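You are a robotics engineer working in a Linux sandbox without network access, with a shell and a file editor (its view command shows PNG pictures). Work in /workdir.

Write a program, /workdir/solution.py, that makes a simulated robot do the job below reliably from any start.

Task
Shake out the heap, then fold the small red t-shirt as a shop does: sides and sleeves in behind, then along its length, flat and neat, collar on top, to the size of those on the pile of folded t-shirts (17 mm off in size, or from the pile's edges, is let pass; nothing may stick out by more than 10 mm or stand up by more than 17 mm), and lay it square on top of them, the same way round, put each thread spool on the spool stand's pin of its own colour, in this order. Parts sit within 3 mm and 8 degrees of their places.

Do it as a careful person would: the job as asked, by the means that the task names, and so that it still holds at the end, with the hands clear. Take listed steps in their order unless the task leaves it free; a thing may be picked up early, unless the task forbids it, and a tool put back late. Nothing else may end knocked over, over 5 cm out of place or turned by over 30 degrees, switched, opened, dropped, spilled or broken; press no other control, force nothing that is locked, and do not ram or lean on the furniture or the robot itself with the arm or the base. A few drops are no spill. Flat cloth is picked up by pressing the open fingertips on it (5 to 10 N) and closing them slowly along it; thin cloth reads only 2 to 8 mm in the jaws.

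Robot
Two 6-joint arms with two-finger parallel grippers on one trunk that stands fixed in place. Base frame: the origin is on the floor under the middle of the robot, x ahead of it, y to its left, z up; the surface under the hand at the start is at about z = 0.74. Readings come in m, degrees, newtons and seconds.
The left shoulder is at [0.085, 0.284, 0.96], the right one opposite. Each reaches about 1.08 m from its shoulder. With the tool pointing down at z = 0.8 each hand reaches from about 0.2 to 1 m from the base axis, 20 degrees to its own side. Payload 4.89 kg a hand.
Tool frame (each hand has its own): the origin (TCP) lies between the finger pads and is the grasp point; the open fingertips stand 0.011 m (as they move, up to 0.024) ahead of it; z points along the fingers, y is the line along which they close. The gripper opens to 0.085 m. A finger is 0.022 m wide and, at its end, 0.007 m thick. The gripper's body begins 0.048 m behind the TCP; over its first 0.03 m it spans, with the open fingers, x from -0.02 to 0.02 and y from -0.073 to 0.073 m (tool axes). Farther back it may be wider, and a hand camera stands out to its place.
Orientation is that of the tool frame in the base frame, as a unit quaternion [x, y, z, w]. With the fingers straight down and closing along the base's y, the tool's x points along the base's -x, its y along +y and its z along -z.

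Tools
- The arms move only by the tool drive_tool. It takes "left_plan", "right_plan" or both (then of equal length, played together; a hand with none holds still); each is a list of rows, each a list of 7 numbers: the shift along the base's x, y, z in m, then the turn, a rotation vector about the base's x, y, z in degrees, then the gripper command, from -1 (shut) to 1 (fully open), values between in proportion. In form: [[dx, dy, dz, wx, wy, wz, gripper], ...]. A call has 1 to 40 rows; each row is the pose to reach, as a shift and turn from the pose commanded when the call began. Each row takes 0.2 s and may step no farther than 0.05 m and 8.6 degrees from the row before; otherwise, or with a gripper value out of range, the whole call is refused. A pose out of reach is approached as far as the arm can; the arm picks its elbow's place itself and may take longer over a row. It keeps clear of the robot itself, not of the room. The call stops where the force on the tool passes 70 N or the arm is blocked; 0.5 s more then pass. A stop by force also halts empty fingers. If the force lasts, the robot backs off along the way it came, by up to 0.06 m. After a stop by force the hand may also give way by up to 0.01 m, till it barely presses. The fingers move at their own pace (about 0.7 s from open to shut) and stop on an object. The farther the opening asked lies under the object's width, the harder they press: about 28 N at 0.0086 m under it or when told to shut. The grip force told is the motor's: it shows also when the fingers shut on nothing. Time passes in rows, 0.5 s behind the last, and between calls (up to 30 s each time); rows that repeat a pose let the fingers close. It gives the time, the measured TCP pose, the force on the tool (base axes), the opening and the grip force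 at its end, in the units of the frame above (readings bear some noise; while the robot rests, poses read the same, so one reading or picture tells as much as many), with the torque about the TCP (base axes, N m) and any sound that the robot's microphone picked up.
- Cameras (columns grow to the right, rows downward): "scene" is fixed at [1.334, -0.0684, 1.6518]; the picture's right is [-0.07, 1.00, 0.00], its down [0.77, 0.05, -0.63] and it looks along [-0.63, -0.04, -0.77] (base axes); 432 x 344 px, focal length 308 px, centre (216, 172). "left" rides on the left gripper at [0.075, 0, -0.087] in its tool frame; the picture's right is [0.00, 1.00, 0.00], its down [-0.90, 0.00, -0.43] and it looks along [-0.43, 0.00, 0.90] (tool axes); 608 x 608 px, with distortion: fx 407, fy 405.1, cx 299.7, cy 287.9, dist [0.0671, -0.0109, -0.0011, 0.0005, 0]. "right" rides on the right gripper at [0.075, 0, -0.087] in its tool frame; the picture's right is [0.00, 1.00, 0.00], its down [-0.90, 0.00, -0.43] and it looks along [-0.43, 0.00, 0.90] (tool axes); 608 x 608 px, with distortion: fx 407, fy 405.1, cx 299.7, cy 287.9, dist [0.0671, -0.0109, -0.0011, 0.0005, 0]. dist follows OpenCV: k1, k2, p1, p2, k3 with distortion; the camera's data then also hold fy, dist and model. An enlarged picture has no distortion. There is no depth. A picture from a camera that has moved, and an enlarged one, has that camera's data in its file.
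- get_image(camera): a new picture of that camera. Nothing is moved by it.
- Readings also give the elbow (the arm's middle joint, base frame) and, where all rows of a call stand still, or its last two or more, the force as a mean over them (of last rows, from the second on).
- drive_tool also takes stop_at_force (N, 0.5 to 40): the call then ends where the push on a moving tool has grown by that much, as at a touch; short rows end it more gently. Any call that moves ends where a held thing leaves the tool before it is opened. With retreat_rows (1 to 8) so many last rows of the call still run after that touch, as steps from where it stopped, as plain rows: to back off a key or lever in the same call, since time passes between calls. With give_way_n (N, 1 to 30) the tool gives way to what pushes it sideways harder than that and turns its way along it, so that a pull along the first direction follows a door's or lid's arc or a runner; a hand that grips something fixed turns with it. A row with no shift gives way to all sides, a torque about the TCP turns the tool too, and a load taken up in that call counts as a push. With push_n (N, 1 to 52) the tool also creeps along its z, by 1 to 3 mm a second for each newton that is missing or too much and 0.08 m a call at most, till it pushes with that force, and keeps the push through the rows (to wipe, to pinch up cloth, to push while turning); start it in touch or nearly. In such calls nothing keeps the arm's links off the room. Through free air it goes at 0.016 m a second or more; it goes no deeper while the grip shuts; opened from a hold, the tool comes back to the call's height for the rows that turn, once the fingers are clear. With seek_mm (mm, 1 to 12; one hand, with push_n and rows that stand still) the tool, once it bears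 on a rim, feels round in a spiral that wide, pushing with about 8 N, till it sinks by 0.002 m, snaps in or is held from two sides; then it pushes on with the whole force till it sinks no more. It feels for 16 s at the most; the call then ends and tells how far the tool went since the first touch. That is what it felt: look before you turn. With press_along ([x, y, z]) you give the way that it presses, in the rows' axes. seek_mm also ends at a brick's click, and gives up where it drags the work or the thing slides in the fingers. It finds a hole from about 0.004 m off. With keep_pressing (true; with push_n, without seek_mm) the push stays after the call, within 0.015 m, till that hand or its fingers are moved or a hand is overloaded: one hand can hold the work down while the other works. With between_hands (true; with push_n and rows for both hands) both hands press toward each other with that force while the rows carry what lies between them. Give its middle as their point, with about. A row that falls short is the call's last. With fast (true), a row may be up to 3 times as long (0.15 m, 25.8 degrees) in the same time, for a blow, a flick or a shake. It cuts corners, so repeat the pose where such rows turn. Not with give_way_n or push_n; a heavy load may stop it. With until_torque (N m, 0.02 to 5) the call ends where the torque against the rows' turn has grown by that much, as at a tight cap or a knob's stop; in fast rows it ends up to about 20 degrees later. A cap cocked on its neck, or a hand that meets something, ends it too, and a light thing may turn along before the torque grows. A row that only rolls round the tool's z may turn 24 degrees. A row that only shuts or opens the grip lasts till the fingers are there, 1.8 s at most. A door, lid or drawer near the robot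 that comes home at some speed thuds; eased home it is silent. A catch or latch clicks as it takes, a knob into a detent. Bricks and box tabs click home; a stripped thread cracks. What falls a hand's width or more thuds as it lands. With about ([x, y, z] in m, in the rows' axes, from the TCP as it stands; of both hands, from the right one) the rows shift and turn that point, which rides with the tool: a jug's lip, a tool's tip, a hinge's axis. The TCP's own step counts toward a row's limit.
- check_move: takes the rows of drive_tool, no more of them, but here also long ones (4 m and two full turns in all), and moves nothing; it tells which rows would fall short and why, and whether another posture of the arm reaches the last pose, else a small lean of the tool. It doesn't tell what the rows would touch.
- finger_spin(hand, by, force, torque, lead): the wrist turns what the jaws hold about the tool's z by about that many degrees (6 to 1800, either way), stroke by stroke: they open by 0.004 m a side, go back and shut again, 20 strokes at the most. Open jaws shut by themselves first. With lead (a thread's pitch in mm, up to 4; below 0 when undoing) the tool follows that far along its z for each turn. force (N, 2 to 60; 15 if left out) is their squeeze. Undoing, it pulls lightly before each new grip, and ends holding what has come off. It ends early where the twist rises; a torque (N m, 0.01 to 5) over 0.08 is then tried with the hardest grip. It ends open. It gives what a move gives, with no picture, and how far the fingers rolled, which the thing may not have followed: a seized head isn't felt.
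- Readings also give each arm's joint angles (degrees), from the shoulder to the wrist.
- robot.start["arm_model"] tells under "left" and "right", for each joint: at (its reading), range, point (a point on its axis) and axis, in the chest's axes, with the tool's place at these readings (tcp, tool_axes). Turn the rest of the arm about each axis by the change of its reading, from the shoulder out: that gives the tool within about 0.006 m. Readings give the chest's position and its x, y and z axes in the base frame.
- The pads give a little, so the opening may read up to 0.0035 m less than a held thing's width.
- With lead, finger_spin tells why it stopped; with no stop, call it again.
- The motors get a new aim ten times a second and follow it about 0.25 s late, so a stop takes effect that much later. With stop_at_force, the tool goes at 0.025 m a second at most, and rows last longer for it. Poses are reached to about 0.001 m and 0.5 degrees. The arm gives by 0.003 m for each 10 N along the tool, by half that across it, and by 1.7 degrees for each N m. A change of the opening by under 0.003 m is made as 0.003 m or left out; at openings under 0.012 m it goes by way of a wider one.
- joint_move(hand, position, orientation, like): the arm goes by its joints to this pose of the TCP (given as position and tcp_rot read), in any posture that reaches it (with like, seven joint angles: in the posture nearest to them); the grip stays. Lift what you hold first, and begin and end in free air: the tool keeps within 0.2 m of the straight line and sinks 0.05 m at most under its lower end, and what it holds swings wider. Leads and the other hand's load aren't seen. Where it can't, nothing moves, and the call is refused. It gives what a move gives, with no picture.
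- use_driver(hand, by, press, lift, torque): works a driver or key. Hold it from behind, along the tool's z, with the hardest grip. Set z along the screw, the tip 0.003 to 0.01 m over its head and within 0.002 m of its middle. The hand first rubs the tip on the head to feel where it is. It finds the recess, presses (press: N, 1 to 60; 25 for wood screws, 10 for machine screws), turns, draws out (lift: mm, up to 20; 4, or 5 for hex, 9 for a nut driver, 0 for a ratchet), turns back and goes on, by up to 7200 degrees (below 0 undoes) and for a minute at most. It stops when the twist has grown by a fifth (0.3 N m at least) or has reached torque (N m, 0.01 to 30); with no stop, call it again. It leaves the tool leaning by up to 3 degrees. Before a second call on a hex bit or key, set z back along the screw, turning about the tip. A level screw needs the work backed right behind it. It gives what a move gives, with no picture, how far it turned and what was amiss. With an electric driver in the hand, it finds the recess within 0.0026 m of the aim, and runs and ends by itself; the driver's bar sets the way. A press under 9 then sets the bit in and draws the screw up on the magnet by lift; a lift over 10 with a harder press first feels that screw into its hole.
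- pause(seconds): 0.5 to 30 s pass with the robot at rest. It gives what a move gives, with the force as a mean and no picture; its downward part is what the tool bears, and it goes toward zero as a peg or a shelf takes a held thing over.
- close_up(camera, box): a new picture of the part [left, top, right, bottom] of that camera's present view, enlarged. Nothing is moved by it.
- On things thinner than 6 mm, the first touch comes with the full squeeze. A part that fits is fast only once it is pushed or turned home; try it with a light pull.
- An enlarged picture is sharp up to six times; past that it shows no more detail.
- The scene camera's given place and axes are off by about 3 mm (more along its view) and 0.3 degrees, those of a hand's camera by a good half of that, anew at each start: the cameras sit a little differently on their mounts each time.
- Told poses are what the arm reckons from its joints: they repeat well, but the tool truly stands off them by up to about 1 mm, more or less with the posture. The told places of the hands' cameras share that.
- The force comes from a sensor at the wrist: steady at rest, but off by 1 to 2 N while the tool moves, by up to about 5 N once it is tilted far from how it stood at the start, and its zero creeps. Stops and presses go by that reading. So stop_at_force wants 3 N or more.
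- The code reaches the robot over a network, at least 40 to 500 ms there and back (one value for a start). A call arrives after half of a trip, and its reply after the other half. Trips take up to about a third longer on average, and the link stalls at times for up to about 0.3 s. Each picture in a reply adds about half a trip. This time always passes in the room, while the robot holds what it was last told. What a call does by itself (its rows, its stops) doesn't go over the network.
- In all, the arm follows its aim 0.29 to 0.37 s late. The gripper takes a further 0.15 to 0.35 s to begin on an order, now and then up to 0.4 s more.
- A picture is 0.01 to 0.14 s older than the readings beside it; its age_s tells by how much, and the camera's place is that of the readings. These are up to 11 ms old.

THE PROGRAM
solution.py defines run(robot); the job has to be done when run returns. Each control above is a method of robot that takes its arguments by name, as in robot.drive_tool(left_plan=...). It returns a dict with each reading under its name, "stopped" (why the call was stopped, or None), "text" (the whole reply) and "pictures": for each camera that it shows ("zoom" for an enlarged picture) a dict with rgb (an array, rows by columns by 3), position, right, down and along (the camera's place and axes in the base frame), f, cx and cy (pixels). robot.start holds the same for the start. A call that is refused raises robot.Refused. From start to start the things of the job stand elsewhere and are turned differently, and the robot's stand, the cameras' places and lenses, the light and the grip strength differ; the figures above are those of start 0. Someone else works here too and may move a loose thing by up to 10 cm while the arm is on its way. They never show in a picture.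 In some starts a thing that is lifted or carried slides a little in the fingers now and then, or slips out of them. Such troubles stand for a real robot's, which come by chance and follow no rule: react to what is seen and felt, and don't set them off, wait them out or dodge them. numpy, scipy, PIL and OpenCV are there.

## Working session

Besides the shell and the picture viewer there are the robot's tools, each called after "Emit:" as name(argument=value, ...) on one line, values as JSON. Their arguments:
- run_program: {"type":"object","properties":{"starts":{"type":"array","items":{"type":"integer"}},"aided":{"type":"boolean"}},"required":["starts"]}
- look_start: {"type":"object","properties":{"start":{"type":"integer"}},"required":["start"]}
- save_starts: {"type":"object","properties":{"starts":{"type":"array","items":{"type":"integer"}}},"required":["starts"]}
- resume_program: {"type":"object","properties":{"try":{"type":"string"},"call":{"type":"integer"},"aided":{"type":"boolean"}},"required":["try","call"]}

Start 0 reads:
time_s: 0.0
left_position: [0.5737, 0.3796, 1.1004]
left_tcp_rot: [0.0, 1.0, 0.0, 0.0]
left_contact_force: [0.0, 0.0, 0.0]
left_wrist_torque: [0.0, 0.0, 0.0]
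left_width: 0.0853
left_finger_force: 0.1
left_joint angles: [-10.6, 1.1, 0.0, 95.2, 96.2, 90.0, -10.6]
left_elbow: [0.0691, 0.4147, 1.3849]
right_position: [0.5392, -0.1527, 1.1]
right_tcp_rot: [0.0, 1.0, 0.0, 0.0]
right_contact_force: [0.0, 0.0, 0.0]
right_wrist_torque: [0.0, 0.0, 0.0]
right_width: 0.0853
right_finger_force: 0.1
right_joint angles: [15.0, 5.7, 0.0, 90.3, 96.0, 90.0, 15.0]
right_elbow: [0.0989, -0.402, 1.383]
chest position: [-0.0, -0.0001, 0.96]
chest axes: [[1.0, 0.0, 0.0], [0.0, 1.0, 0.0], [0.0, 0.0, 1.0]]
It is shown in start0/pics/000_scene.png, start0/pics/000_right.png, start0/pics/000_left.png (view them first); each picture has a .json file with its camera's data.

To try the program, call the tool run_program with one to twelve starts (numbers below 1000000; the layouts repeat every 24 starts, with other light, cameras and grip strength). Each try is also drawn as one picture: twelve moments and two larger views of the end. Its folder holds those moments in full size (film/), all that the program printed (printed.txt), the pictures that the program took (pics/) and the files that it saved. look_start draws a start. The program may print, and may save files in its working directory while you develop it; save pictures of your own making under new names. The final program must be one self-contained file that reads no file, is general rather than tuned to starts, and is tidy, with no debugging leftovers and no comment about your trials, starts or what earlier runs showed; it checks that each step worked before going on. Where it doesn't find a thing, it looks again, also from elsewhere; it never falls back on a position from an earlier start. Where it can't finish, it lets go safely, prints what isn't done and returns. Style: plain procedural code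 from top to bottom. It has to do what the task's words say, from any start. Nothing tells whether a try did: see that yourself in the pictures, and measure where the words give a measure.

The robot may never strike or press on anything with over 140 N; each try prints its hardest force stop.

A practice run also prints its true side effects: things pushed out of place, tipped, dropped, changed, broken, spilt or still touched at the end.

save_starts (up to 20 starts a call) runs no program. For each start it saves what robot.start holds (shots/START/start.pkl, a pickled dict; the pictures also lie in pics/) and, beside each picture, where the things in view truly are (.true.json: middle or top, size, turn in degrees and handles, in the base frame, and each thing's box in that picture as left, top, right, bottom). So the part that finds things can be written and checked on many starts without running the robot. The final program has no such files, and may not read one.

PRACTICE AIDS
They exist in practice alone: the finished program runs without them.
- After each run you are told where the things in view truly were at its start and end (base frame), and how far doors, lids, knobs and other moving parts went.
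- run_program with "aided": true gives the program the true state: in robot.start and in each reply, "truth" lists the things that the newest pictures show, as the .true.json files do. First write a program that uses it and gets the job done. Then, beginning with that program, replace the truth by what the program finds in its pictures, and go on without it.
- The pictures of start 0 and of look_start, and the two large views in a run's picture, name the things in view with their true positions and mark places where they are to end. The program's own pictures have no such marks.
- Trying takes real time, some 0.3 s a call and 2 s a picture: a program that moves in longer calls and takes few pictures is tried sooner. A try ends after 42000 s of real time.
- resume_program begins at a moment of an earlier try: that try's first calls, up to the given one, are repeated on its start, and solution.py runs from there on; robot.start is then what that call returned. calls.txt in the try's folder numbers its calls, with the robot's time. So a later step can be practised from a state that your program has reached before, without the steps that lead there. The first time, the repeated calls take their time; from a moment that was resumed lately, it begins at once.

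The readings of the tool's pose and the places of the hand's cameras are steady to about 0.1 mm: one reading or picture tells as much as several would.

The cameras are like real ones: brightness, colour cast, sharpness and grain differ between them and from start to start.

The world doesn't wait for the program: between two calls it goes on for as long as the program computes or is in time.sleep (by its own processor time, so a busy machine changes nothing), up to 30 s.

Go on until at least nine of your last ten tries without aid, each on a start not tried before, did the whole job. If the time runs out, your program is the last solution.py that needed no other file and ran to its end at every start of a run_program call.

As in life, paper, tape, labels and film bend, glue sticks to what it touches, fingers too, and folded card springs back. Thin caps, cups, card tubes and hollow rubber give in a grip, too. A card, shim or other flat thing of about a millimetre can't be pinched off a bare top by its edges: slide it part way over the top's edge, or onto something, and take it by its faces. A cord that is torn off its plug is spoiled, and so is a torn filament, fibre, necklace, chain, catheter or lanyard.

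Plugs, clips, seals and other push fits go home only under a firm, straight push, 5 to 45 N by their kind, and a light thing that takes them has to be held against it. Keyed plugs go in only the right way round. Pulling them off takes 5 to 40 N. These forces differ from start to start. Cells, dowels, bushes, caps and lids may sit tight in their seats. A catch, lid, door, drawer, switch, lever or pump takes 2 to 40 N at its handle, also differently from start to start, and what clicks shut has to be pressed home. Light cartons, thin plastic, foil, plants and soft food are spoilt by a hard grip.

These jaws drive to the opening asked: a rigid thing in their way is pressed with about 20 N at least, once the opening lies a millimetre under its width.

```bash
cd /workdir; ls -laR . | head -50; cat start0/pics/*.json; nproc; free -g; python3 -V; python3 -c "import numpy, scipy, cv2, PIL; print(numpy.__version__, scipy.__version__, cv2.__version__, PIL.__version__)"
```

```text
.:
total 16
drwxr-xr-x  4 agent agent 4096 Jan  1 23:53 .
drwxr-xr-x 22 root  root  4096 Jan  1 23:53 ..
drwxr-xr-x  2 agent agent 4096 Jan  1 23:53 pics
drwxr-xr-x  3 agent agent 4096 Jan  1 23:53 start0

./pics:
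total 8
drwxr-xr-x 2 agent agent 4096 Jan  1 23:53 .
drwxr-xr-x 4 agent agent 4096 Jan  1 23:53 ..

./start0:
total 12
drwxr-xr-x 3 agent agent 4096 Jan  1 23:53 .
drwxr-xr-x 4 agent agent 4096 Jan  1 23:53 ..
drwxr-xr-x 2 agent agent 4096 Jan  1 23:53 pics

./start0/pics:
total 1184
drwxr-xr-x 2 agent agent   4096 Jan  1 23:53 .
drwxr-xr-x 3 agent agent   4096 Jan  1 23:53 ..
-rw-r--r-- 1 agent agent    272 Jan  1  1970 000_left.json
-rw-r--r-- 1 agent agent 462278 Jan  1  1970 000_left.png
-rw-r--r-- 1 agent agent    274 Jan  1  1970 000_right.json
-rw-r--r-- 1 agent agent 480430 Jan  1  1970 000_right.png
-rw-r--r-- 1 agent agent    197 Jan  1  1970 000_scene.json
-rw-r--r-- 1 agent agent 244438 Jan  1  1970 000_scene.png
{"position": [0.4982, 0.3781, 1.188], "right": [-0.001, 1.0, 0.0017], "down": [0.9027, 0.0002, 0.4301], "along": [0.4301, 0.0019, -0.9027], "f": 407.0, "cx": 299.7, "cy": 287.9, "fy": 405.1, "dist": [0.0671, -0.0109, -0.0011, 0.0005, 0], "model": "radial", "age_s": 0.016}{"position": [0.4641, -0.1543, 1.1874], "right": [-0.001, 1.0, 0.0019], "down": [0.9029, 0.0001, 0.4298], "along": [0.4298, 0.0021, -0.9029], "f": 407.0, "cx": 299.7, "cy": 287.9, "fy": 405.1, "dist": [0.0671, -0.0109, -0.0011, 0.0005, 0], "model": "radial", "age_s": 0.028}{"position": [1.334, -0.0684, 1.6518], "right": [-0.0678, 0.9977, 0.0], "down": [0.7723, 0.0525, -0.6331], "along": [-0.6317, -0.0429, -0.774], "f": 307.6, "cx": 216.0, "cy": 172.0, "age_s": 0.022}2
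               total        used        free      shared  buff/cache   available
Mem:               3           0           3           0           0           3
Swap:              0           0           0
Python 3.13.15
2.3.5 1.16.1 4.12.0 12.3.0
```

View /workdir/start0/pics/000_scene.png

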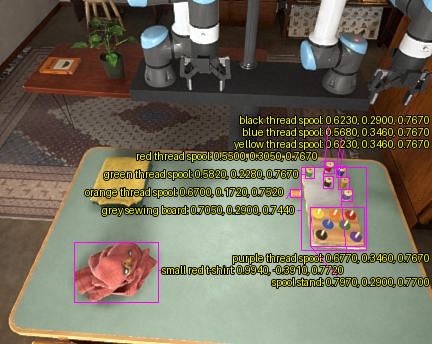

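View /workdir/start0/pics/000_right.png

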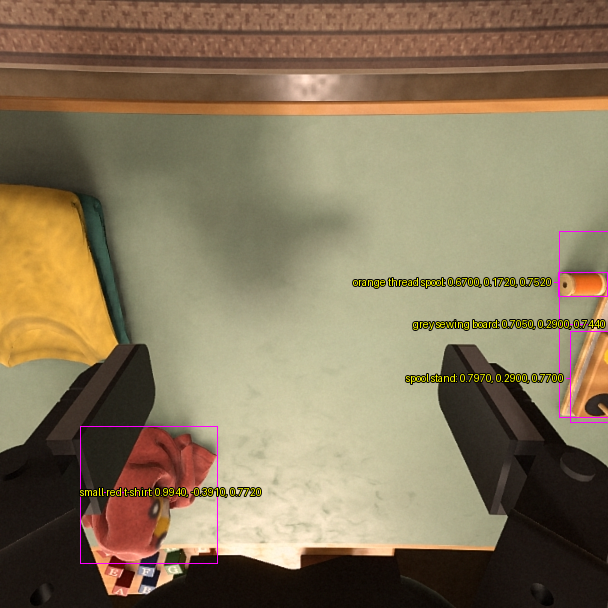

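View /workdir/start0/pics/000_left.png

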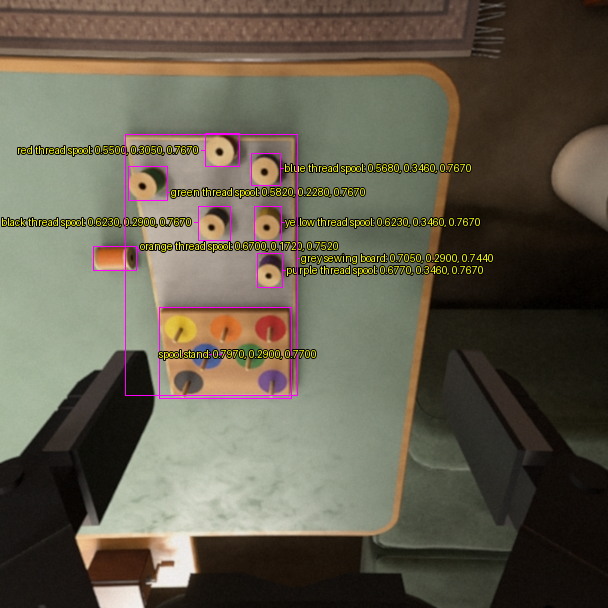

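Emit:
save_starts(starts=[0,1,2,3,4,5,6,7,8,9,10,11])

```text
shots/0: start.pkl, pics/000_scene.true.json, pics/000_right.true.json, pics/000_left.true.json
shots/1: start.pkl, pics/000_scene.true.json, pics/000_right.true.json, pics/000_left.true.json
shots/2: start.pkl, pics/000_scene.true.json, pics/000_right.true.json, pics/000_left.true.json
shots/3: start.pkl, pics/000_scene.true.json, pics/000_right.true.json, pics/000_left.true.json
shots/4: start.pkl, pics/000_scene.true.json, pics/000_right.true.json, pics/000_left.true.json
shots/5: start.pkl, pics/000_scene.true.json, pics/000_right.true.json, pics/000_left.true.json
shots/6: start.pkl, pics/000_scene.true.json, pics/000_right.true.json, pics/000_left.true.json
shots/7: start.pkl, pics/000_scene.true.json, pics/000_right.true.json, pics/000_left.true.json
shots/8: start.pkl, pics/000_scene.true.json, pics/000_right.true.json, pics/000_left.true.json
shots/9: start.pkl, pics/000_scene.true.json, pics/000_right.true.json, pics/000_left.true.json
shots/10: start.pkl, pics/000_scene.true.json, pics/000_right.true.json, pics/000_left.true.json
shots/11: start.pkl, pics/000_scene.true.json, pics/000_right.true.json, pics/000_left.true.json
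```

Emit:
look_start(start=1)

```text
time_s: 0.0
left_position: [0.6232, 0.2556, 1.0128]
left_tcp_rot: [0.0, 1.0, 0.0, 0.0]
left_contact_force: [0.0, 0.0, 0.0]
left_wrist_torque: [0.0, 0.0, 0.0]
left_width: 0.0853
left_finger_force: 0.1
left_joint angles: [3.1, 13.3, 0.0, 94.4, 107.6, 90.0, 3.1]
left_elbow: [0.1569, 0.4079, 1.3738]
right_position: [0.6542, -0.3403, 1.1005]
right_tcp_rot: [0.001, 1.0, 0.0, 0.0]
right_contact_force: [0.0, 0.0, 0.0]
right_wrist_torque: [0.0, 0.0, 0.0]
right_width: 0.0853
right_finger_force: 0.1
right_joint angles: [-5.3, 12.7, 0.0, 82.0, 94.7, 90.0, -5.2]
right_elbow: [0.1542, -0.4221, 1.375]
chest position: [-0.0001, 0.0, 0.9598]
chest axes: [[1.0, 0.0, 0.0], [0.0, 1.0, 0.0], [0.0, 0.0, 1.0]]
pictures: runs/002_start1/pics/000_scene.png, runs/002_start1/pics/000_right.png, runs/002_start1/pics/000_left.png
```

Emit:
save_starts(starts=[12,13,14,15,16,17,18,19,20,21,22,23])

```text
shots/12: start.pkl, pics/000_scene.true.json, pics/000_right.true.json, pics/000_left.true.json
shots/13: start.pkl, pics/000_scene.true.json, pics/000_right.true.json, pics/000_left.true.json
shots/14: start.pkl, pics/000_scene.true.json, pics/000_right.true.json, pics/000_left.true.json
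shots/15: start.pkl, pics/000_scene.true.json, pics/000_right.true.json, pics/000_left.true.json
shots/16: start.pkl, pics/000_scene.true.json, pics/000_right.true.json, pics/000_left.true.json
shots/17: start.pkl, pics/000_scene.true.json, pics/000_right.true.json, pics/000_left.true.json
shots/18: start.pkl, pics/000_scene.true.json, pics/000_right.true.json, pics/000_left.true.json
shots/19: start.pkl, pics/000_scene.true.json, pics/000_right.true.json, pics/000_left.true.json
shots/20: start.pkl, pics/000_scene.true.json, pics/000_right.true.json, pics/000_left.true.json
shots/21: start.pkl, pics/000_scene.true.json, pics/000_right.true.json, pics/000_left.true.json
shots/22: start.pkl, pics/000_scene.true.json, pics/000_right.true.json, pics/000_left.true.json
shots/23: start.pkl, pics/000_scene.true.json, pics/000_right.true.json, pics/000_left.true.json
```

```bash
cd /workdir; ls -R shots/0; cat shots/0/pics/000_scene.true.json; echo; cat shots/0/pics/000_right.true.json; python3 -c "
import pickle
d=pickle.load(open('shots/0/start.pkl','rb'))
for k,v in d.items():
    if k=='pictures':
        for c,p in v.items(): print(c,{kk:(vv.shape if hasattr(vv,'shape') and kk=='rgb' else vv) for kk,vv in p.items()})
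    else: print(k,repr(v))
"
```

```text
shots/0:
pics
start.pkl

shots/0/pics:
000_left.json
000_left.png
000_left.true.json
000_right.json
000_right.png
000_right.true.json
000_scene.json
000_scene.png
000_scene.true.json
{"time_s": 0.0, "things": [{"name": "small red t-shirt", "centre": [0.994, -0.391, 0.772], "corners": [[0.913, -0.312, 0.744], [1.004, -0.518, 0.748], [1.075, -0.463, 0.742], [0.956, -0.275, 0.743]], "top_z": 0.851, "own_corners": [[0.917, -0.371, 0.741], [0.988, -0.386, 0.741], [1.011, -0.5, 0.741], [0.964, -0.301, 0.741]], "lies_open": 0.21, "neck": [1.067, -0.438, 0.745], "box": [74, 242, 158, 302]}, {"name": "red thread spool", "centre": [0.55, 0.305, 0.767], "size": [0.026, 0.024, 0.036], "yaw": 8.0, "tilt": 0, "foot_top_z": [0.749, 0.785], "box": [324, 161, 334, 173]}, {"name": "orange thread spool", "centre": [0.67, 0.172, 0.752], "size": [0.026, 0.024, 0.036], "yaw": 2.0, "tilt": 90, "foot_top_z": [0.736, 0.768], "box": [290, 189, 301, 197]}, {"name": "yellow thread spool", "centre": [0.623, 0.346, 0.767], "size": [0.026, 0.024, 0.036], "yaw": 90.0, "tilt": 0, "foot_top_z": [0.749, 0.785], "box": [338, 177, 349, 189]}, {"name": "green thread spool", "centre": [0.582, 0.228, 0.767], "size": [0.026, 0.024, 0.036], "yaw": 85.0, "tilt": 0, "foot_top_z": [0.749, 0.785], "box": [305, 167, 314, 178]}, {"name": "blue thread spool", "centre": [0.568, 0.346, 0.767], "size": [0.026, 0.024, 0.036], "yaw": 90.0, "tilt": 0, "foot_top_z": [0.749, 0.785], "box": [336, 166, 346, 177]}, {"name": "purple thread spool", "centre": [0.677, 0.346, 0.767], "size": [0.026, 0.024, 0.036], "yaw": 90.0, "tilt": 0, "foot_top_z": [0.749, 0.785], "box": [341, 189, 352, 201]}, {"name": "black thread spool", "centre": [0.623, 0.29, 0.767], "size": [0.026, 0.024, 0.036], "yaw":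 90.0, "tilt": 0, "foot_top_z": [0.749, 0.785], "box": [323, 176, 333, 188]}, {"name": "grey sewing board", "centre": [0.705, 0.29, 0.744], "size": [0.17, 0.33, 0.009], "yaw": -90.0, "tilt": 0, "foot_top_z": [0.74, 0.749], "box": [301, 167, 366, 250]}, {"name": "spool stand", "centre": [0.797, 0.29, 0.77], "size": [0.154, 0.128, 0.042], "yaw": -90.0, "tilt": 0, "foot_top_z": [0.749, 0.791], "box": [310, 207, 364, 246]}]}
{"time_s": 0.0, "things": [{"name": "small red t-shirt", "centre": [0.994, -0.391, 0.772], "corners": [[0.913, -0.312, 0.744], [1.004, -0.518, 0.748], [1.075, -0.463, 0.742], [0.956, -0.275, 0.743]], "top_z": 0.851, "own_corners": [[0.917, -0.371, 0.741], [0.988, -0.386, 0.741], [1.011, -0.5, 0.741], [0.964, -0.301, 0.741]], "lies_open": 0.21, "neck": [1.067, -0.438, 0.745], "box": [80, 426, 217, 563]}, {"name": "red thread spool", "centre": [0.55, 0.305, 0.767], "size": [0.026, 0.024, 0.036], "yaw": 8.0, "tilt": 0, "foot_top_z": [0.749, 0.785]}, {"name": "orange thread spool", "centre": [0.67, 0.172, 0.752], "size": [0.026, 0.024, 0.036], "yaw": 2.0, "tilt": 90, "foot_top_z": [0.736, 0.768], "box": [558, 272, 607, 296]}, {"name": "yellow thread spool", "centre": [0.623, 0.346, 0.767], "size": [0.026, 0.024, 0.036], "yaw": 90.0, "tilt": 0, "foot_top_z": [0.749, 0.785]}, {"name": "green thread spool", "centre": [0.582, 0.228, 0.767], "size": [0.026, 0.024, 0.036], "yaw": 85.0, "tilt": 0, "foot_top_z": [0.749, 0.785]}, {"name": "blue thread spool", "centre": [0.568, 0.346, 0.767], "size": [0.026, 0.024, 0.036], "yaw": 90.0, "tilt": 0, "foot_top_z": [0.749, 0.785]}, {"name": "purple thread spool", "centre": [0.677, 0.346, 0.767], "size": [0.026, 0.024, 0.036], "yaw": 90.0, "tilt": 0, "foot_top_z": [0.749, 0.785]}, {"name": "black thread spool", "centre": [0.623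, 0.29, 0.767], "size": [0.026, 0.024, 0.036], "yaw": 90.0, "tilt": 0, "foot_top_z": [0.749, 0.785]}, {"name": "grey sewing board", "centre": [0.705, 0.29, 0.744], "size": [0.17, 0.33, 0.009], "yaw": -90.0, "tilt": 0, "foot_top_z": [0.74, 0.749], "box": [559, 231, 626, 417]}, {"name": "spool stand", "centre": [0.797, 0.29, 0.77], "size": [0.154, 0.128, 0.042], "yaw": -90.0, "tilt": 0, "foot_top_z": [0.749, 0.791], "box": [570, 331, 627, 422]}]}stopped None
text 'time_s: 0.0\nleft_position: [0.5737, 0.3796, 1.1004]\nleft_tcp_rot: [0.0, 1.0, 0.0, 0.0]\nleft_contact_force: [0.0, 0.0, 0.0]\nleft_wrist_torque: [0.0, 0.0, 0.0]\nleft_width: 0.0853\nleft_finger_force: 0.1\nleft_joint angles: [-10.6, 1.1, 0.0, 95.2, 96.2, 90.0, -10.6]\nleft_elbow: [0.0691, 0.4147, 1.3849]\nright_position: [0.5392, -0.1527, 1.1]\nright_tcp_rot: [0.0, 1.0, 0.0, 0.0]\nright_contact_force: [0.0, 0.0, 0.0]\nright_wrist_torque: [0.0, 0.0, 0.0]\nright_width: 0.0853\nright_finger_force: 0.1\nright_joint angles: [15.0, 5.7, 0.0, 90.3, 96.0, 90.0, 15.0]\nright_elbow: [0.0989, -0.402, 1.383]\nchest position: [-0.0, -0.0001, 0.96]\nchest axes: [[1.0, 0.0, 0.0], [0.0, 1.0, 0.0], [0.0, 0.0, 1.0]]'
time_s 0.0
left_position [0.5737, 0.3796, 1.1004]
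left_tcp_rot [0.0, 1.0, 0.0, 0.0]
left_contact_force [0.0, 0.0, 0.0]
left_wrist_torque [0.0, 0.0, 0.0]
left_width 0.0853
left_finger_force 0.1
left_joint angles [-10.6, 1.1, 0.0, 95.2, 96.2, 90.0, -10.6]
left_elbow [0.0691, 0.4147, 1.3849]
right_position [0.5392, -0.1527, 1.1]
right_tcp_rot [0.0, 1.0, 0.0, 0.0]
right_contact_force [0.0, 0.0, 0.0]
right_wrist_torque [0.0, 0.0, 0.0]
right_width 0.0853
right_finger_force 0.1
right_joint angles [15.0, 5.7, 0.0, 90.3, 96.0, 90.0, 15.0]
right_elbow [0.0989, -0.402, 1.383]
chest position [-0.0, -0.0001, 0.96]
chest axes [[1.0, 0.0, 0.0], [0.0, 1.0, 0.0], [0.0, 0.0, 1.0]]
scene {'position': array([ 1.334 , -0.0684,  1.6518]), 'right': array([-0.0678,  0.9977,  0.    ]), 'down': array([ 0.7723,  0.0525, -0.6331]), 'along': array([-0.6317, -0.0429, -0.774 ]), 'f': 307.6, 'cx': 216.0, 'cy': 172.0, 'age_s': 0.022, 'rgb': (344, 432, 3)}
right {'position': array([ 0.4641, -0.1543,  1.1874]), 'right': array([-0.001 ,  1.    ,  0.0019]), 'down': array([9.029e-01, 1.000e-04, 4.298e-01]), 'along': array([ 0.4298,  0.0021, -0.9029]), 'f': 407.0, 'cx': 299.7, 'cy': 287.9, 'fy': 405.1, 'dist': array([ 0.0671, -0.0109, -0.0011,  0.0005,  0.    ]), 'model': 'radial', 'age_s': 0.028, 'rgb': (608, 608, 3)}
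left {'position': array([0.4982, 0.3781, 1.188 ]), 'right': array([-0.001 ,  1.    ,  0.0017]), 'down': array([9.027e-01, 2.000e-04, 4.301e-01]), 'along': array([ 0.4301,  0.0019, -0.9027]), 'f': 407.0, 'cx': 299.7, 'cy': 287.9, 'fy': 405.1, 'dist': array([ 0.0671, -0.0109, -0.0011,  0.0005,  0.    ]), 'model': 'radial', 'age_s': 0.016, 'rgb': (608, 608, 3)}
arm_model {'left': {'at': [-10.59, 1.05, 0.0, 95.15, 96.2, 89.99, -10.59], 'range': [[-170.0, 170.0], [-95.0, 112.0], [0.0, 0.0], [2.0, 164.0], [-66.0, 273.0], [-170.0, 170.0], [-175.0, 175.0]], 'point': [[0.06, 0.42, 0.0], [0.0854, 0.2843, 0.0], [0.0854, 0.2843, 0.0], [0.069, 0.4145, 0.4249], [0.452, 0.4861, 0.3826], [0.4754, 0.3613, 0.3826], [0.5736, 0.3797, 0.2826]], 'axis': [[0.0, 0.0, -1.0], [-0.1837, 0.983, 0.0], [0.0, 0.0, 0.0], [-0.1837, 0.983, 0.0], [0.1837, -0.983, 0.0], [0.983, 0.1837, -0.0001], [0.0001, 0.0002, 1.0]], 'slides': [False, False, False, False, False, False, False], 'tcp': [0.5736, 0.3796, 0.1405], 'tool_axes': [[-1.0, 0.0, 0.0001], [0.0, 1.0, -0.0002], [-0.0001, -0.0002, -1.0]]}, 'right': {'at': [15.0, 5.69, 0.0, 90.3, 95.96, 90.01, 14.99], 'range': [[-170.0, 170.0], [-95.0, 112.0], [0.0, 0.0], [2.0, 164.0], [-66.0, 273.0], [-170.0, 170.0], [-175.0, 175.0]], 'point': [[0.06, -0.42, 0.0], [0.0243, -0.2867, 0.0], [0.0243, -0.2867, 0.0], [0.0989, -0.4023, 0.4229], [0.4755, -0.3014, 0.382], [0.4426, -0.1787, 0.382], [0.5391, -0.1529, 0.2819]], 'axis': [[0.0, 0.0, 1.0], [-0.2588, 0.9659, 0.0], [0.0, 0.0, 0.0], [-0.2588, 0.9659, 0.0], [0.2588, -0.9659, 0.0], [-0.9659, -0.2588, 0.0006], [-0.0005, -0.0003, -1.0]], 'slides': [False, False, False, False, False, False, False], 'tcp': [0.5391, -0.1529, 0.1399], 'tool_axes': [[-1.0, -0.0002, 0.0005], [-0.0002, 1.0, -0.0003], [-0.0005, -0.0003, -1.0]]}}
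```

```bash
cd /workdir; mkdir -p dev view; cat > dev/sheet.py <<'E'
import pickle,numpy as np,cv2
for part in range(2):
    ims=[]
    for s in range(part*12,part*12+12):
        d=pickle.load(open(f'shots/{s}/start.pkl','rb'))
        im=d['pictures']['scene']['rgb'].copy()
        im=cv2.resize(im,(480,382))
        cv2.putText(im,str(s),(5,25),0,0.9,(255,255,0),2)
        ims.append(im)
    cv2.imwrite(f'view/scenes{part}.png',np.vstack([np.hstack(ims[i*4:i*4+4]) for i in range(3)])[...,::-1])
E
python3 dev/sheet.py
python3 - <<'E'
import json,pickle
for s in range(24):
    t=json.load(open(f'/workdir/shots/{s}/pics/000_scene.true.json'))['things']
    d=pickle.load(open(f'/workdir/shots/{s}/start.pkl','rb'))
    sh=[x for x in t if 'shirt' in x['name']]
    p=d['pictures']['scene']
    print(s,[ (x['name'],x['centre'],x.get('top_z'),x.get('lies_open')) for x in sh], p['position'],p['f'],p['rgb'].shape,d['pictures']['left']['f'],d['pictures']['left']['rgb'].shape)
    print('    ',[(x['name'].split()[0],x['centre'],x['tilt'],x['yaw']) for x in t if 'shirt' not in x['name'] and (x['tilt']!=0 or 'thread' not in x['name'])], len(t))
E
```

```text
0 [('small red t-shirt', [0.994, -0.391, 0.772], 0.851, 0.21)] [ 1.334  -0.0684  1.6518] 307.6 (344, 432, 3) 407.0 (608, 608, 3)
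     [('orange', [0.67, 0.172, 0.752], 90, 2.0), ('grey', [0.705, 0.29, 0.744], 0, -90.0), ('spool', [0.797, 0.29, 0.77], 0, -90.0)] 10
1 [('small red t-shirt', [0.898, -0.492, 0.772], 0.851, 0.21), ('folded t-shirt', [0.537, -0.536, 0.771], None, None), ('folded t-shirt', [0.547, -0.537, 0.75], None, None)] [ 1.3313 -0.4428  1.4868] 366.7 (344, 432, 3) 407.0 (608, 608, 3)
     [('spool', [0.697, 0.19, 0.77], 0, -90.0), ('grey', [0.605, 0.19, 0.744], 0, -90.0)] 12
2 [('small red t-shirt', [0.798, -0.351, 0.772], 0.851, 0.2)] [1.2457 0.1623 1.5233] 280.6 (344, 432, 3) 407.0 (608, 608, 3)
     [('green', [0.311, 0.328, 0.752], 90, -89.0), ('blue', [0.345, 0.495, 0.752], 90, 12.0), ('spool', [0.597, 0.39, 0.77], 0, -90.0), ('grey', [0.505, 0.39, 0.744], 0, -90.0)] 10
3 [('small red t-shirt', [1.033, -0.452, 0.772], 0.851, 0.2), ('folded t-shirt', [0.771, -0.403, 0.771], None, None), ('folded t-shirt', [0.782, -0.391, 0.75], None, None)] [1.0556 0.5925 1.6813] 375.2 (344, 432, 3) 407.0 (608, 608, 3)
     [('grey', [0.755, 0.34, 0.744], 0, -90.0), ('spool', [0.847, 0.34, 0.77], 0, -90.0)] 12
4 [('small red t-shirt', [0.877, -0.44, 0.772], 0.851, 0.21), ('folded t-shirt', [0.559, -0.503, 0.771], None, None), ('folded t-shirt', [0.569, -0.506, 0.75], None, None)] [0.874  0.6469 1.5554] 345.3 (344, 432, 3) 407.0 (608, 608, 3)
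     [('yellow', [0.523, 0.361, 0.752], 90, -173.0), ('blue', [0.489, 0.345, 0.752], 90, 171.0), ('grey', [0.605, 0.24, 0.744], 0, -90.0), ('spool', [0.697, 0.24, 0.77], 0, -90.0)] 12
5 [('small red t-shirt', [0.797, -0.331, 0.772], 0.851, 0.21), ('folded t-shirt', [0.52, -0.34, 0.771], None, None), ('folded t-shirt', [0.531, -0.329, 0.75], None, None)] [1.0882e+00 7.0000e-04 1.6662e+00] 311.0 (344, 432, 3) 407.0 (608, 608, 3)
     [('orange', [0.475, 0.268, 0.752], 90, -11.0), ('green', [0.316, 0.28, 0.752], 90, 130.0), ('spool', [0.597, 0.39, 0.77], 0, -90.0), ('grey', [0.505, 0.39, 0.744], 0, -90.0)] 12
6 [('small red t-shirt', [0.943, -0.499, 0.772], 0.851, 0.2)] [ 1.2728 -0.6425  1.4432] 341.3 (344, 432, 3) 407.0 (608, 608, 3)
     [('red', [0.461, 0.191, 0.752], 90, 87.0), ('orange', [0.658, 0.131, 0.752], 90, -173.0), ('grey', [0.655, 0.24, 0.744], 0, -90.0), ('spool', [0.747, 0.24, 0.77], 0, -90.0)] 10
7 [('small red t-shirt', [0.772, -0.478, 0.772], 0.851, 0.21)] [ 1.2452 -0.0133  1.5603] 324.0 (344, 432, 3) 407.0 (608, 608, 3)
     [('green', [0.377, 0.17, 0.752], 90, -173.0), ('purple', [0.477, 0.405, 0.752], 90, 3.0), ('spool', [0.597, 0.29, 0.77], 0, -90.0), ('grey', [0.505, 0.29, 0.744], 0, -90.0)] 10
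8 [('small red t-shirt', [1.026, -0.41, 0.772], 0.851, 0.2), ('folded t-shirt', [0.666, -0.422, 0.771], None, None), ('folded t-shirt', [0.675, -0.421, 0.75], None, None)] [ 1.4764 -0.2222  1.494 ] 332.5 (344, 432, 3) 407.0 (608, 608, 3)
     [('grey', [0.705, 0.29, 0.744], 0, -90.0), ('spool', [0.797, 0.29, 0.77], 0, -90.0)] 12
9 [('small red t-shirt', [0.846, -0.639, 0.772], 0.851, 0.21)] [ 1.4455 -0.3075  1.9432] 472.6 (344, 432, 3) 407.0 (608, 608, 3)
     [('red', [0.36, 0.137, 0.752], 90, 94.0), ('grey', [0.555, 0.14, 0.744], 0, -90.0), ('spool', [0.647, 0.14, 0.77], 0, -90.0)] 10
10 [('small red t-shirt', [0.926, -0.414, 0.772], 0.851, 0.21), ('folded t-shirt', [0.577, -0.367, 0.771], None, None), ('folded t-shirt', [0.589, -0.357, 0.75], None, None)] [ 1.163  -0.6637  1.4378] 330.0 (344, 432, 3) 407.0 (608, 608, 3)
     [('yellow', [0.523, 0.455, 0.752], 90, -170.0), ('green', [0.43, 0.222, 0.752], 90, -18.0), ('grey', [0.605, 0.34, 0.744], 0, -90.0), ('spool', [0.697, 0.34, 0.77], 0, -90.0)] 12
11 [('small red t-shirt', [1.0, -0.393, 0.772], 0.851, 0.21), ('folded t-shirt', [0.65, -0.409, 0.771], None, None), ('folded t-shirt', [0.66, -0.408, 0.75], None, None)] [1.4724 0.046  1.9904] 466.5 (344, 432, 3) 407.0 (608, 608, 3)
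     [('orange', [0.657, 0.226, 0.752], 90, -178.0), ('grey', [0.705, 0.34, 0.744], 0, -90.0), ('spool', [0.797, 0.34, 0.77], 0, -90.0)] 12
12 [('small red t-shirt', [0.983, -0.452, 0.772], 0.851, 0.21), ('folded t-shirt', [0.627, -0.501, 0.771], None, None), ('folded t-shirt', [0.637, -0.504, 0.75], None, None)] [ 1.3169 -0.5854  1.4507] 342.1 (344, 432, 3) 407.0 (608, 608, 3)
     [('orange', [0.63, 0.123, 0.752], 90, -171.0), ('green', [0.489, 0.128, 0.752], 90, 162.0), ('purple', [0.613, 0.359, 0.752], 90, -172.0), ('grey', [0.655, 0.24, 0.744], 0, -90.0), ('spool', [0.747, 0.24, 0.77], 0, -90.0)] 12
13 [('small red t-shirt', [0.929, -0.276, 0.772], 0.851, 0.21), ('folded t-shirt', [0.655, -0.317, 0.771], None, None), ('folded t-shirt', [0.663, -0.314, 0.75], None, None)] [ 1.2438 -0.4116  1.5301] 339.1 (344, 432, 3) 407.0 (608, 608, 3)
     [('blue', [0.456, 0.467, 0.752], 90, 97.0), ('grey', [0.655, 0.39, 0.744], 0, -90.0), ('spool', [0.747, 0.39, 0.77], 0, -90.0)] 12
14 [('small red t-shirt', [0.919, -0.44, 0.772], 0.851, 0.2)] [ 1.2989 -0.4501  1.4842] 345.0 (344, 432, 3) 407.0 (608, 608, 3)
     [('green', [0.476, 0.175, 0.752], 90, 2.0), ('spool', [0.697, 0.29, 0.77], 0, -90.0), ('grey', [0.605, 0.29, 0.744], 0, -90.0)] 10
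15 [('small red t-shirt', [1.02, -0.431, 0.772], 0.851, 0.21), ('folded t-shirt', [0.689, -0.467, 0.771], None, None)] [ 0.8526 -0.7363  1.6428] 330.9 (344, 432, 3) 407.0 (608, 608, 3)
     [('blue', [0.509, 0.399, 0.752], 90, -128.0), ('grey', [0.705, 0.29, 0.744], 0, -90.0), ('spool', [0.797, 0.29, 0.77], 0, -90.0)] 11
16 [('small red t-shirt', [1.001, -0.394, 0.772], 0.851, 0.2), ('folded t-shirt', [0.646, -0.43, 0.771], None, None), ('folded t-shirt', [0.656, -0.429, 0.75], None, None)] [0.9216 1.0176 1.7012] 472.6 (344, 432, 3) 407.0 (608, 608, 3)
     [('green', [0.614, 0.177, 0.752], 90, 6.0), ('blue', [0.511, 0.372, 0.752], 90, -79.0), ('grey', [0.705, 0.29, 0.744], 0, -90.0), ('spool', [0.797, 0.29, 0.77], 0, -90.0)] 12
17 [('small red t-shirt', [0.778, -0.371, 0.772], 0.851, 0.2), ('folded t-shirt', [0.486, -0.348, 0.771], None, None)] [ 1.0796 -0.3902  1.593 ] 337.7 (344, 432, 3) 407.0 (608, 608, 3)
     [('grey', [0.505, 0.39, 0.744], 0, -90.0), ('spool', [0.597, 0.39, 0.77], 0, -90.0)] 11
18 [('small red t-shirt', [0.974, -0.488, 0.772], 0.851, 0.2)] [ 1.426  -0.053   1.5586] 288.8 (344, 432, 3) 407.0 (608, 608, 3)
     [('blue', [0.458, 0.322, 0.752], 90, -95.0), ('grey', [0.655, 0.24, 0.744], 0, -90.0), ('spool', [0.747, 0.24, 0.77], 0, -90.0)] 10
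19 [('small red t-shirt', [0.946, -0.458, 0.772], 0.851, 0.2), ('folded t-shirt', [0.615, -0.47, 0.771], None, None), ('folded t-shirt', [0.625, -0.467, 0.75], None, None)] [1.3662 0.2845 2.0001] 425.9 (344, 432, 3) 407.0 (608, 608, 3)
     [('orange', [0.655, 0.133, 0.752], 90, -3.0), ('grey', [0.655, 0.24, 0.744], 0, -90.0), ('spool', [0.747, 0.24, 0.77], 0, -90.0)] 12
20 [('small red t-shirt', [0.741, -0.751, 0.772], 0.851, 0.21), ('folded t-shirt', [0.39, -0.686, 0.771], None, None), ('folded t-shirt', [0.4, -0.673, 0.75], None, None)] [ 1.2447 -0.1487  1.5408] 324.9 (344, 432, 3) 407.0 (608, 608, 3)
     [('spool', [0.547, 0.04, 0.77], 0, -90.0), ('grey', [0.455, 0.04, 0.744], 0, -90.0)] 12
21 [('small red t-shirt', [0.98, -0.375, 0.772], 0.851, 0.2), ('folded t-shirt', [0.602, -0.411, 0.771], None, None), ('folded t-shirt', [0.612, -0.399, 0.75], None, None)] [ 1.1209 -0.5421  1.607 ] 301.8 (344, 432, 3) 407.0 (608, 608, 3)
     [('yellow', [0.58, 0.451, 0.752], 90, -175.0), ('green', [0.512, 0.231, 0.752], 90, -3.0), ('grey', [0.655, 0.34, 0.744], 0, -90.0), ('spool', [0.747, 0.34, 0.77], 0, -90.0)] 12
22 [('small red t-shirt', [0.971, -0.36, 0.772], 0.851, 0.21), ('folded t-shirt', [0.585, -0.403, 0.771], None, None), ('folded t-shirt', [0.597, -0.395, 0.75], None, None)] [ 1.2643 -0.2107  1.647 ] 329.2 (344, 432, 3) 407.0 (608, 608, 3)
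     [('blue', [0.482, 0.442, 0.752], 90, 39.0), ('grey', [0.655, 0.34, 0.744], 0, -90.0), ('spool', [0.747, 0.34, 0.77], 0, -90.0)] 12
23 [('small red t-shirt', [0.815, -0.32, 0.772], 0.851, 0.21), ('folded t-shirt', [0.51, -0.337, 0.771], None, None)] [1.5594 0.0191 1.7123] 399.5 (344, 432, 3) 407.0 (608, 608, 3)
     [('spool', [0.597, 0.39, 0.77], 0, -90.0), ('grey', [0.505, 0.39, 0.744], 0, -90.0)] 11
```

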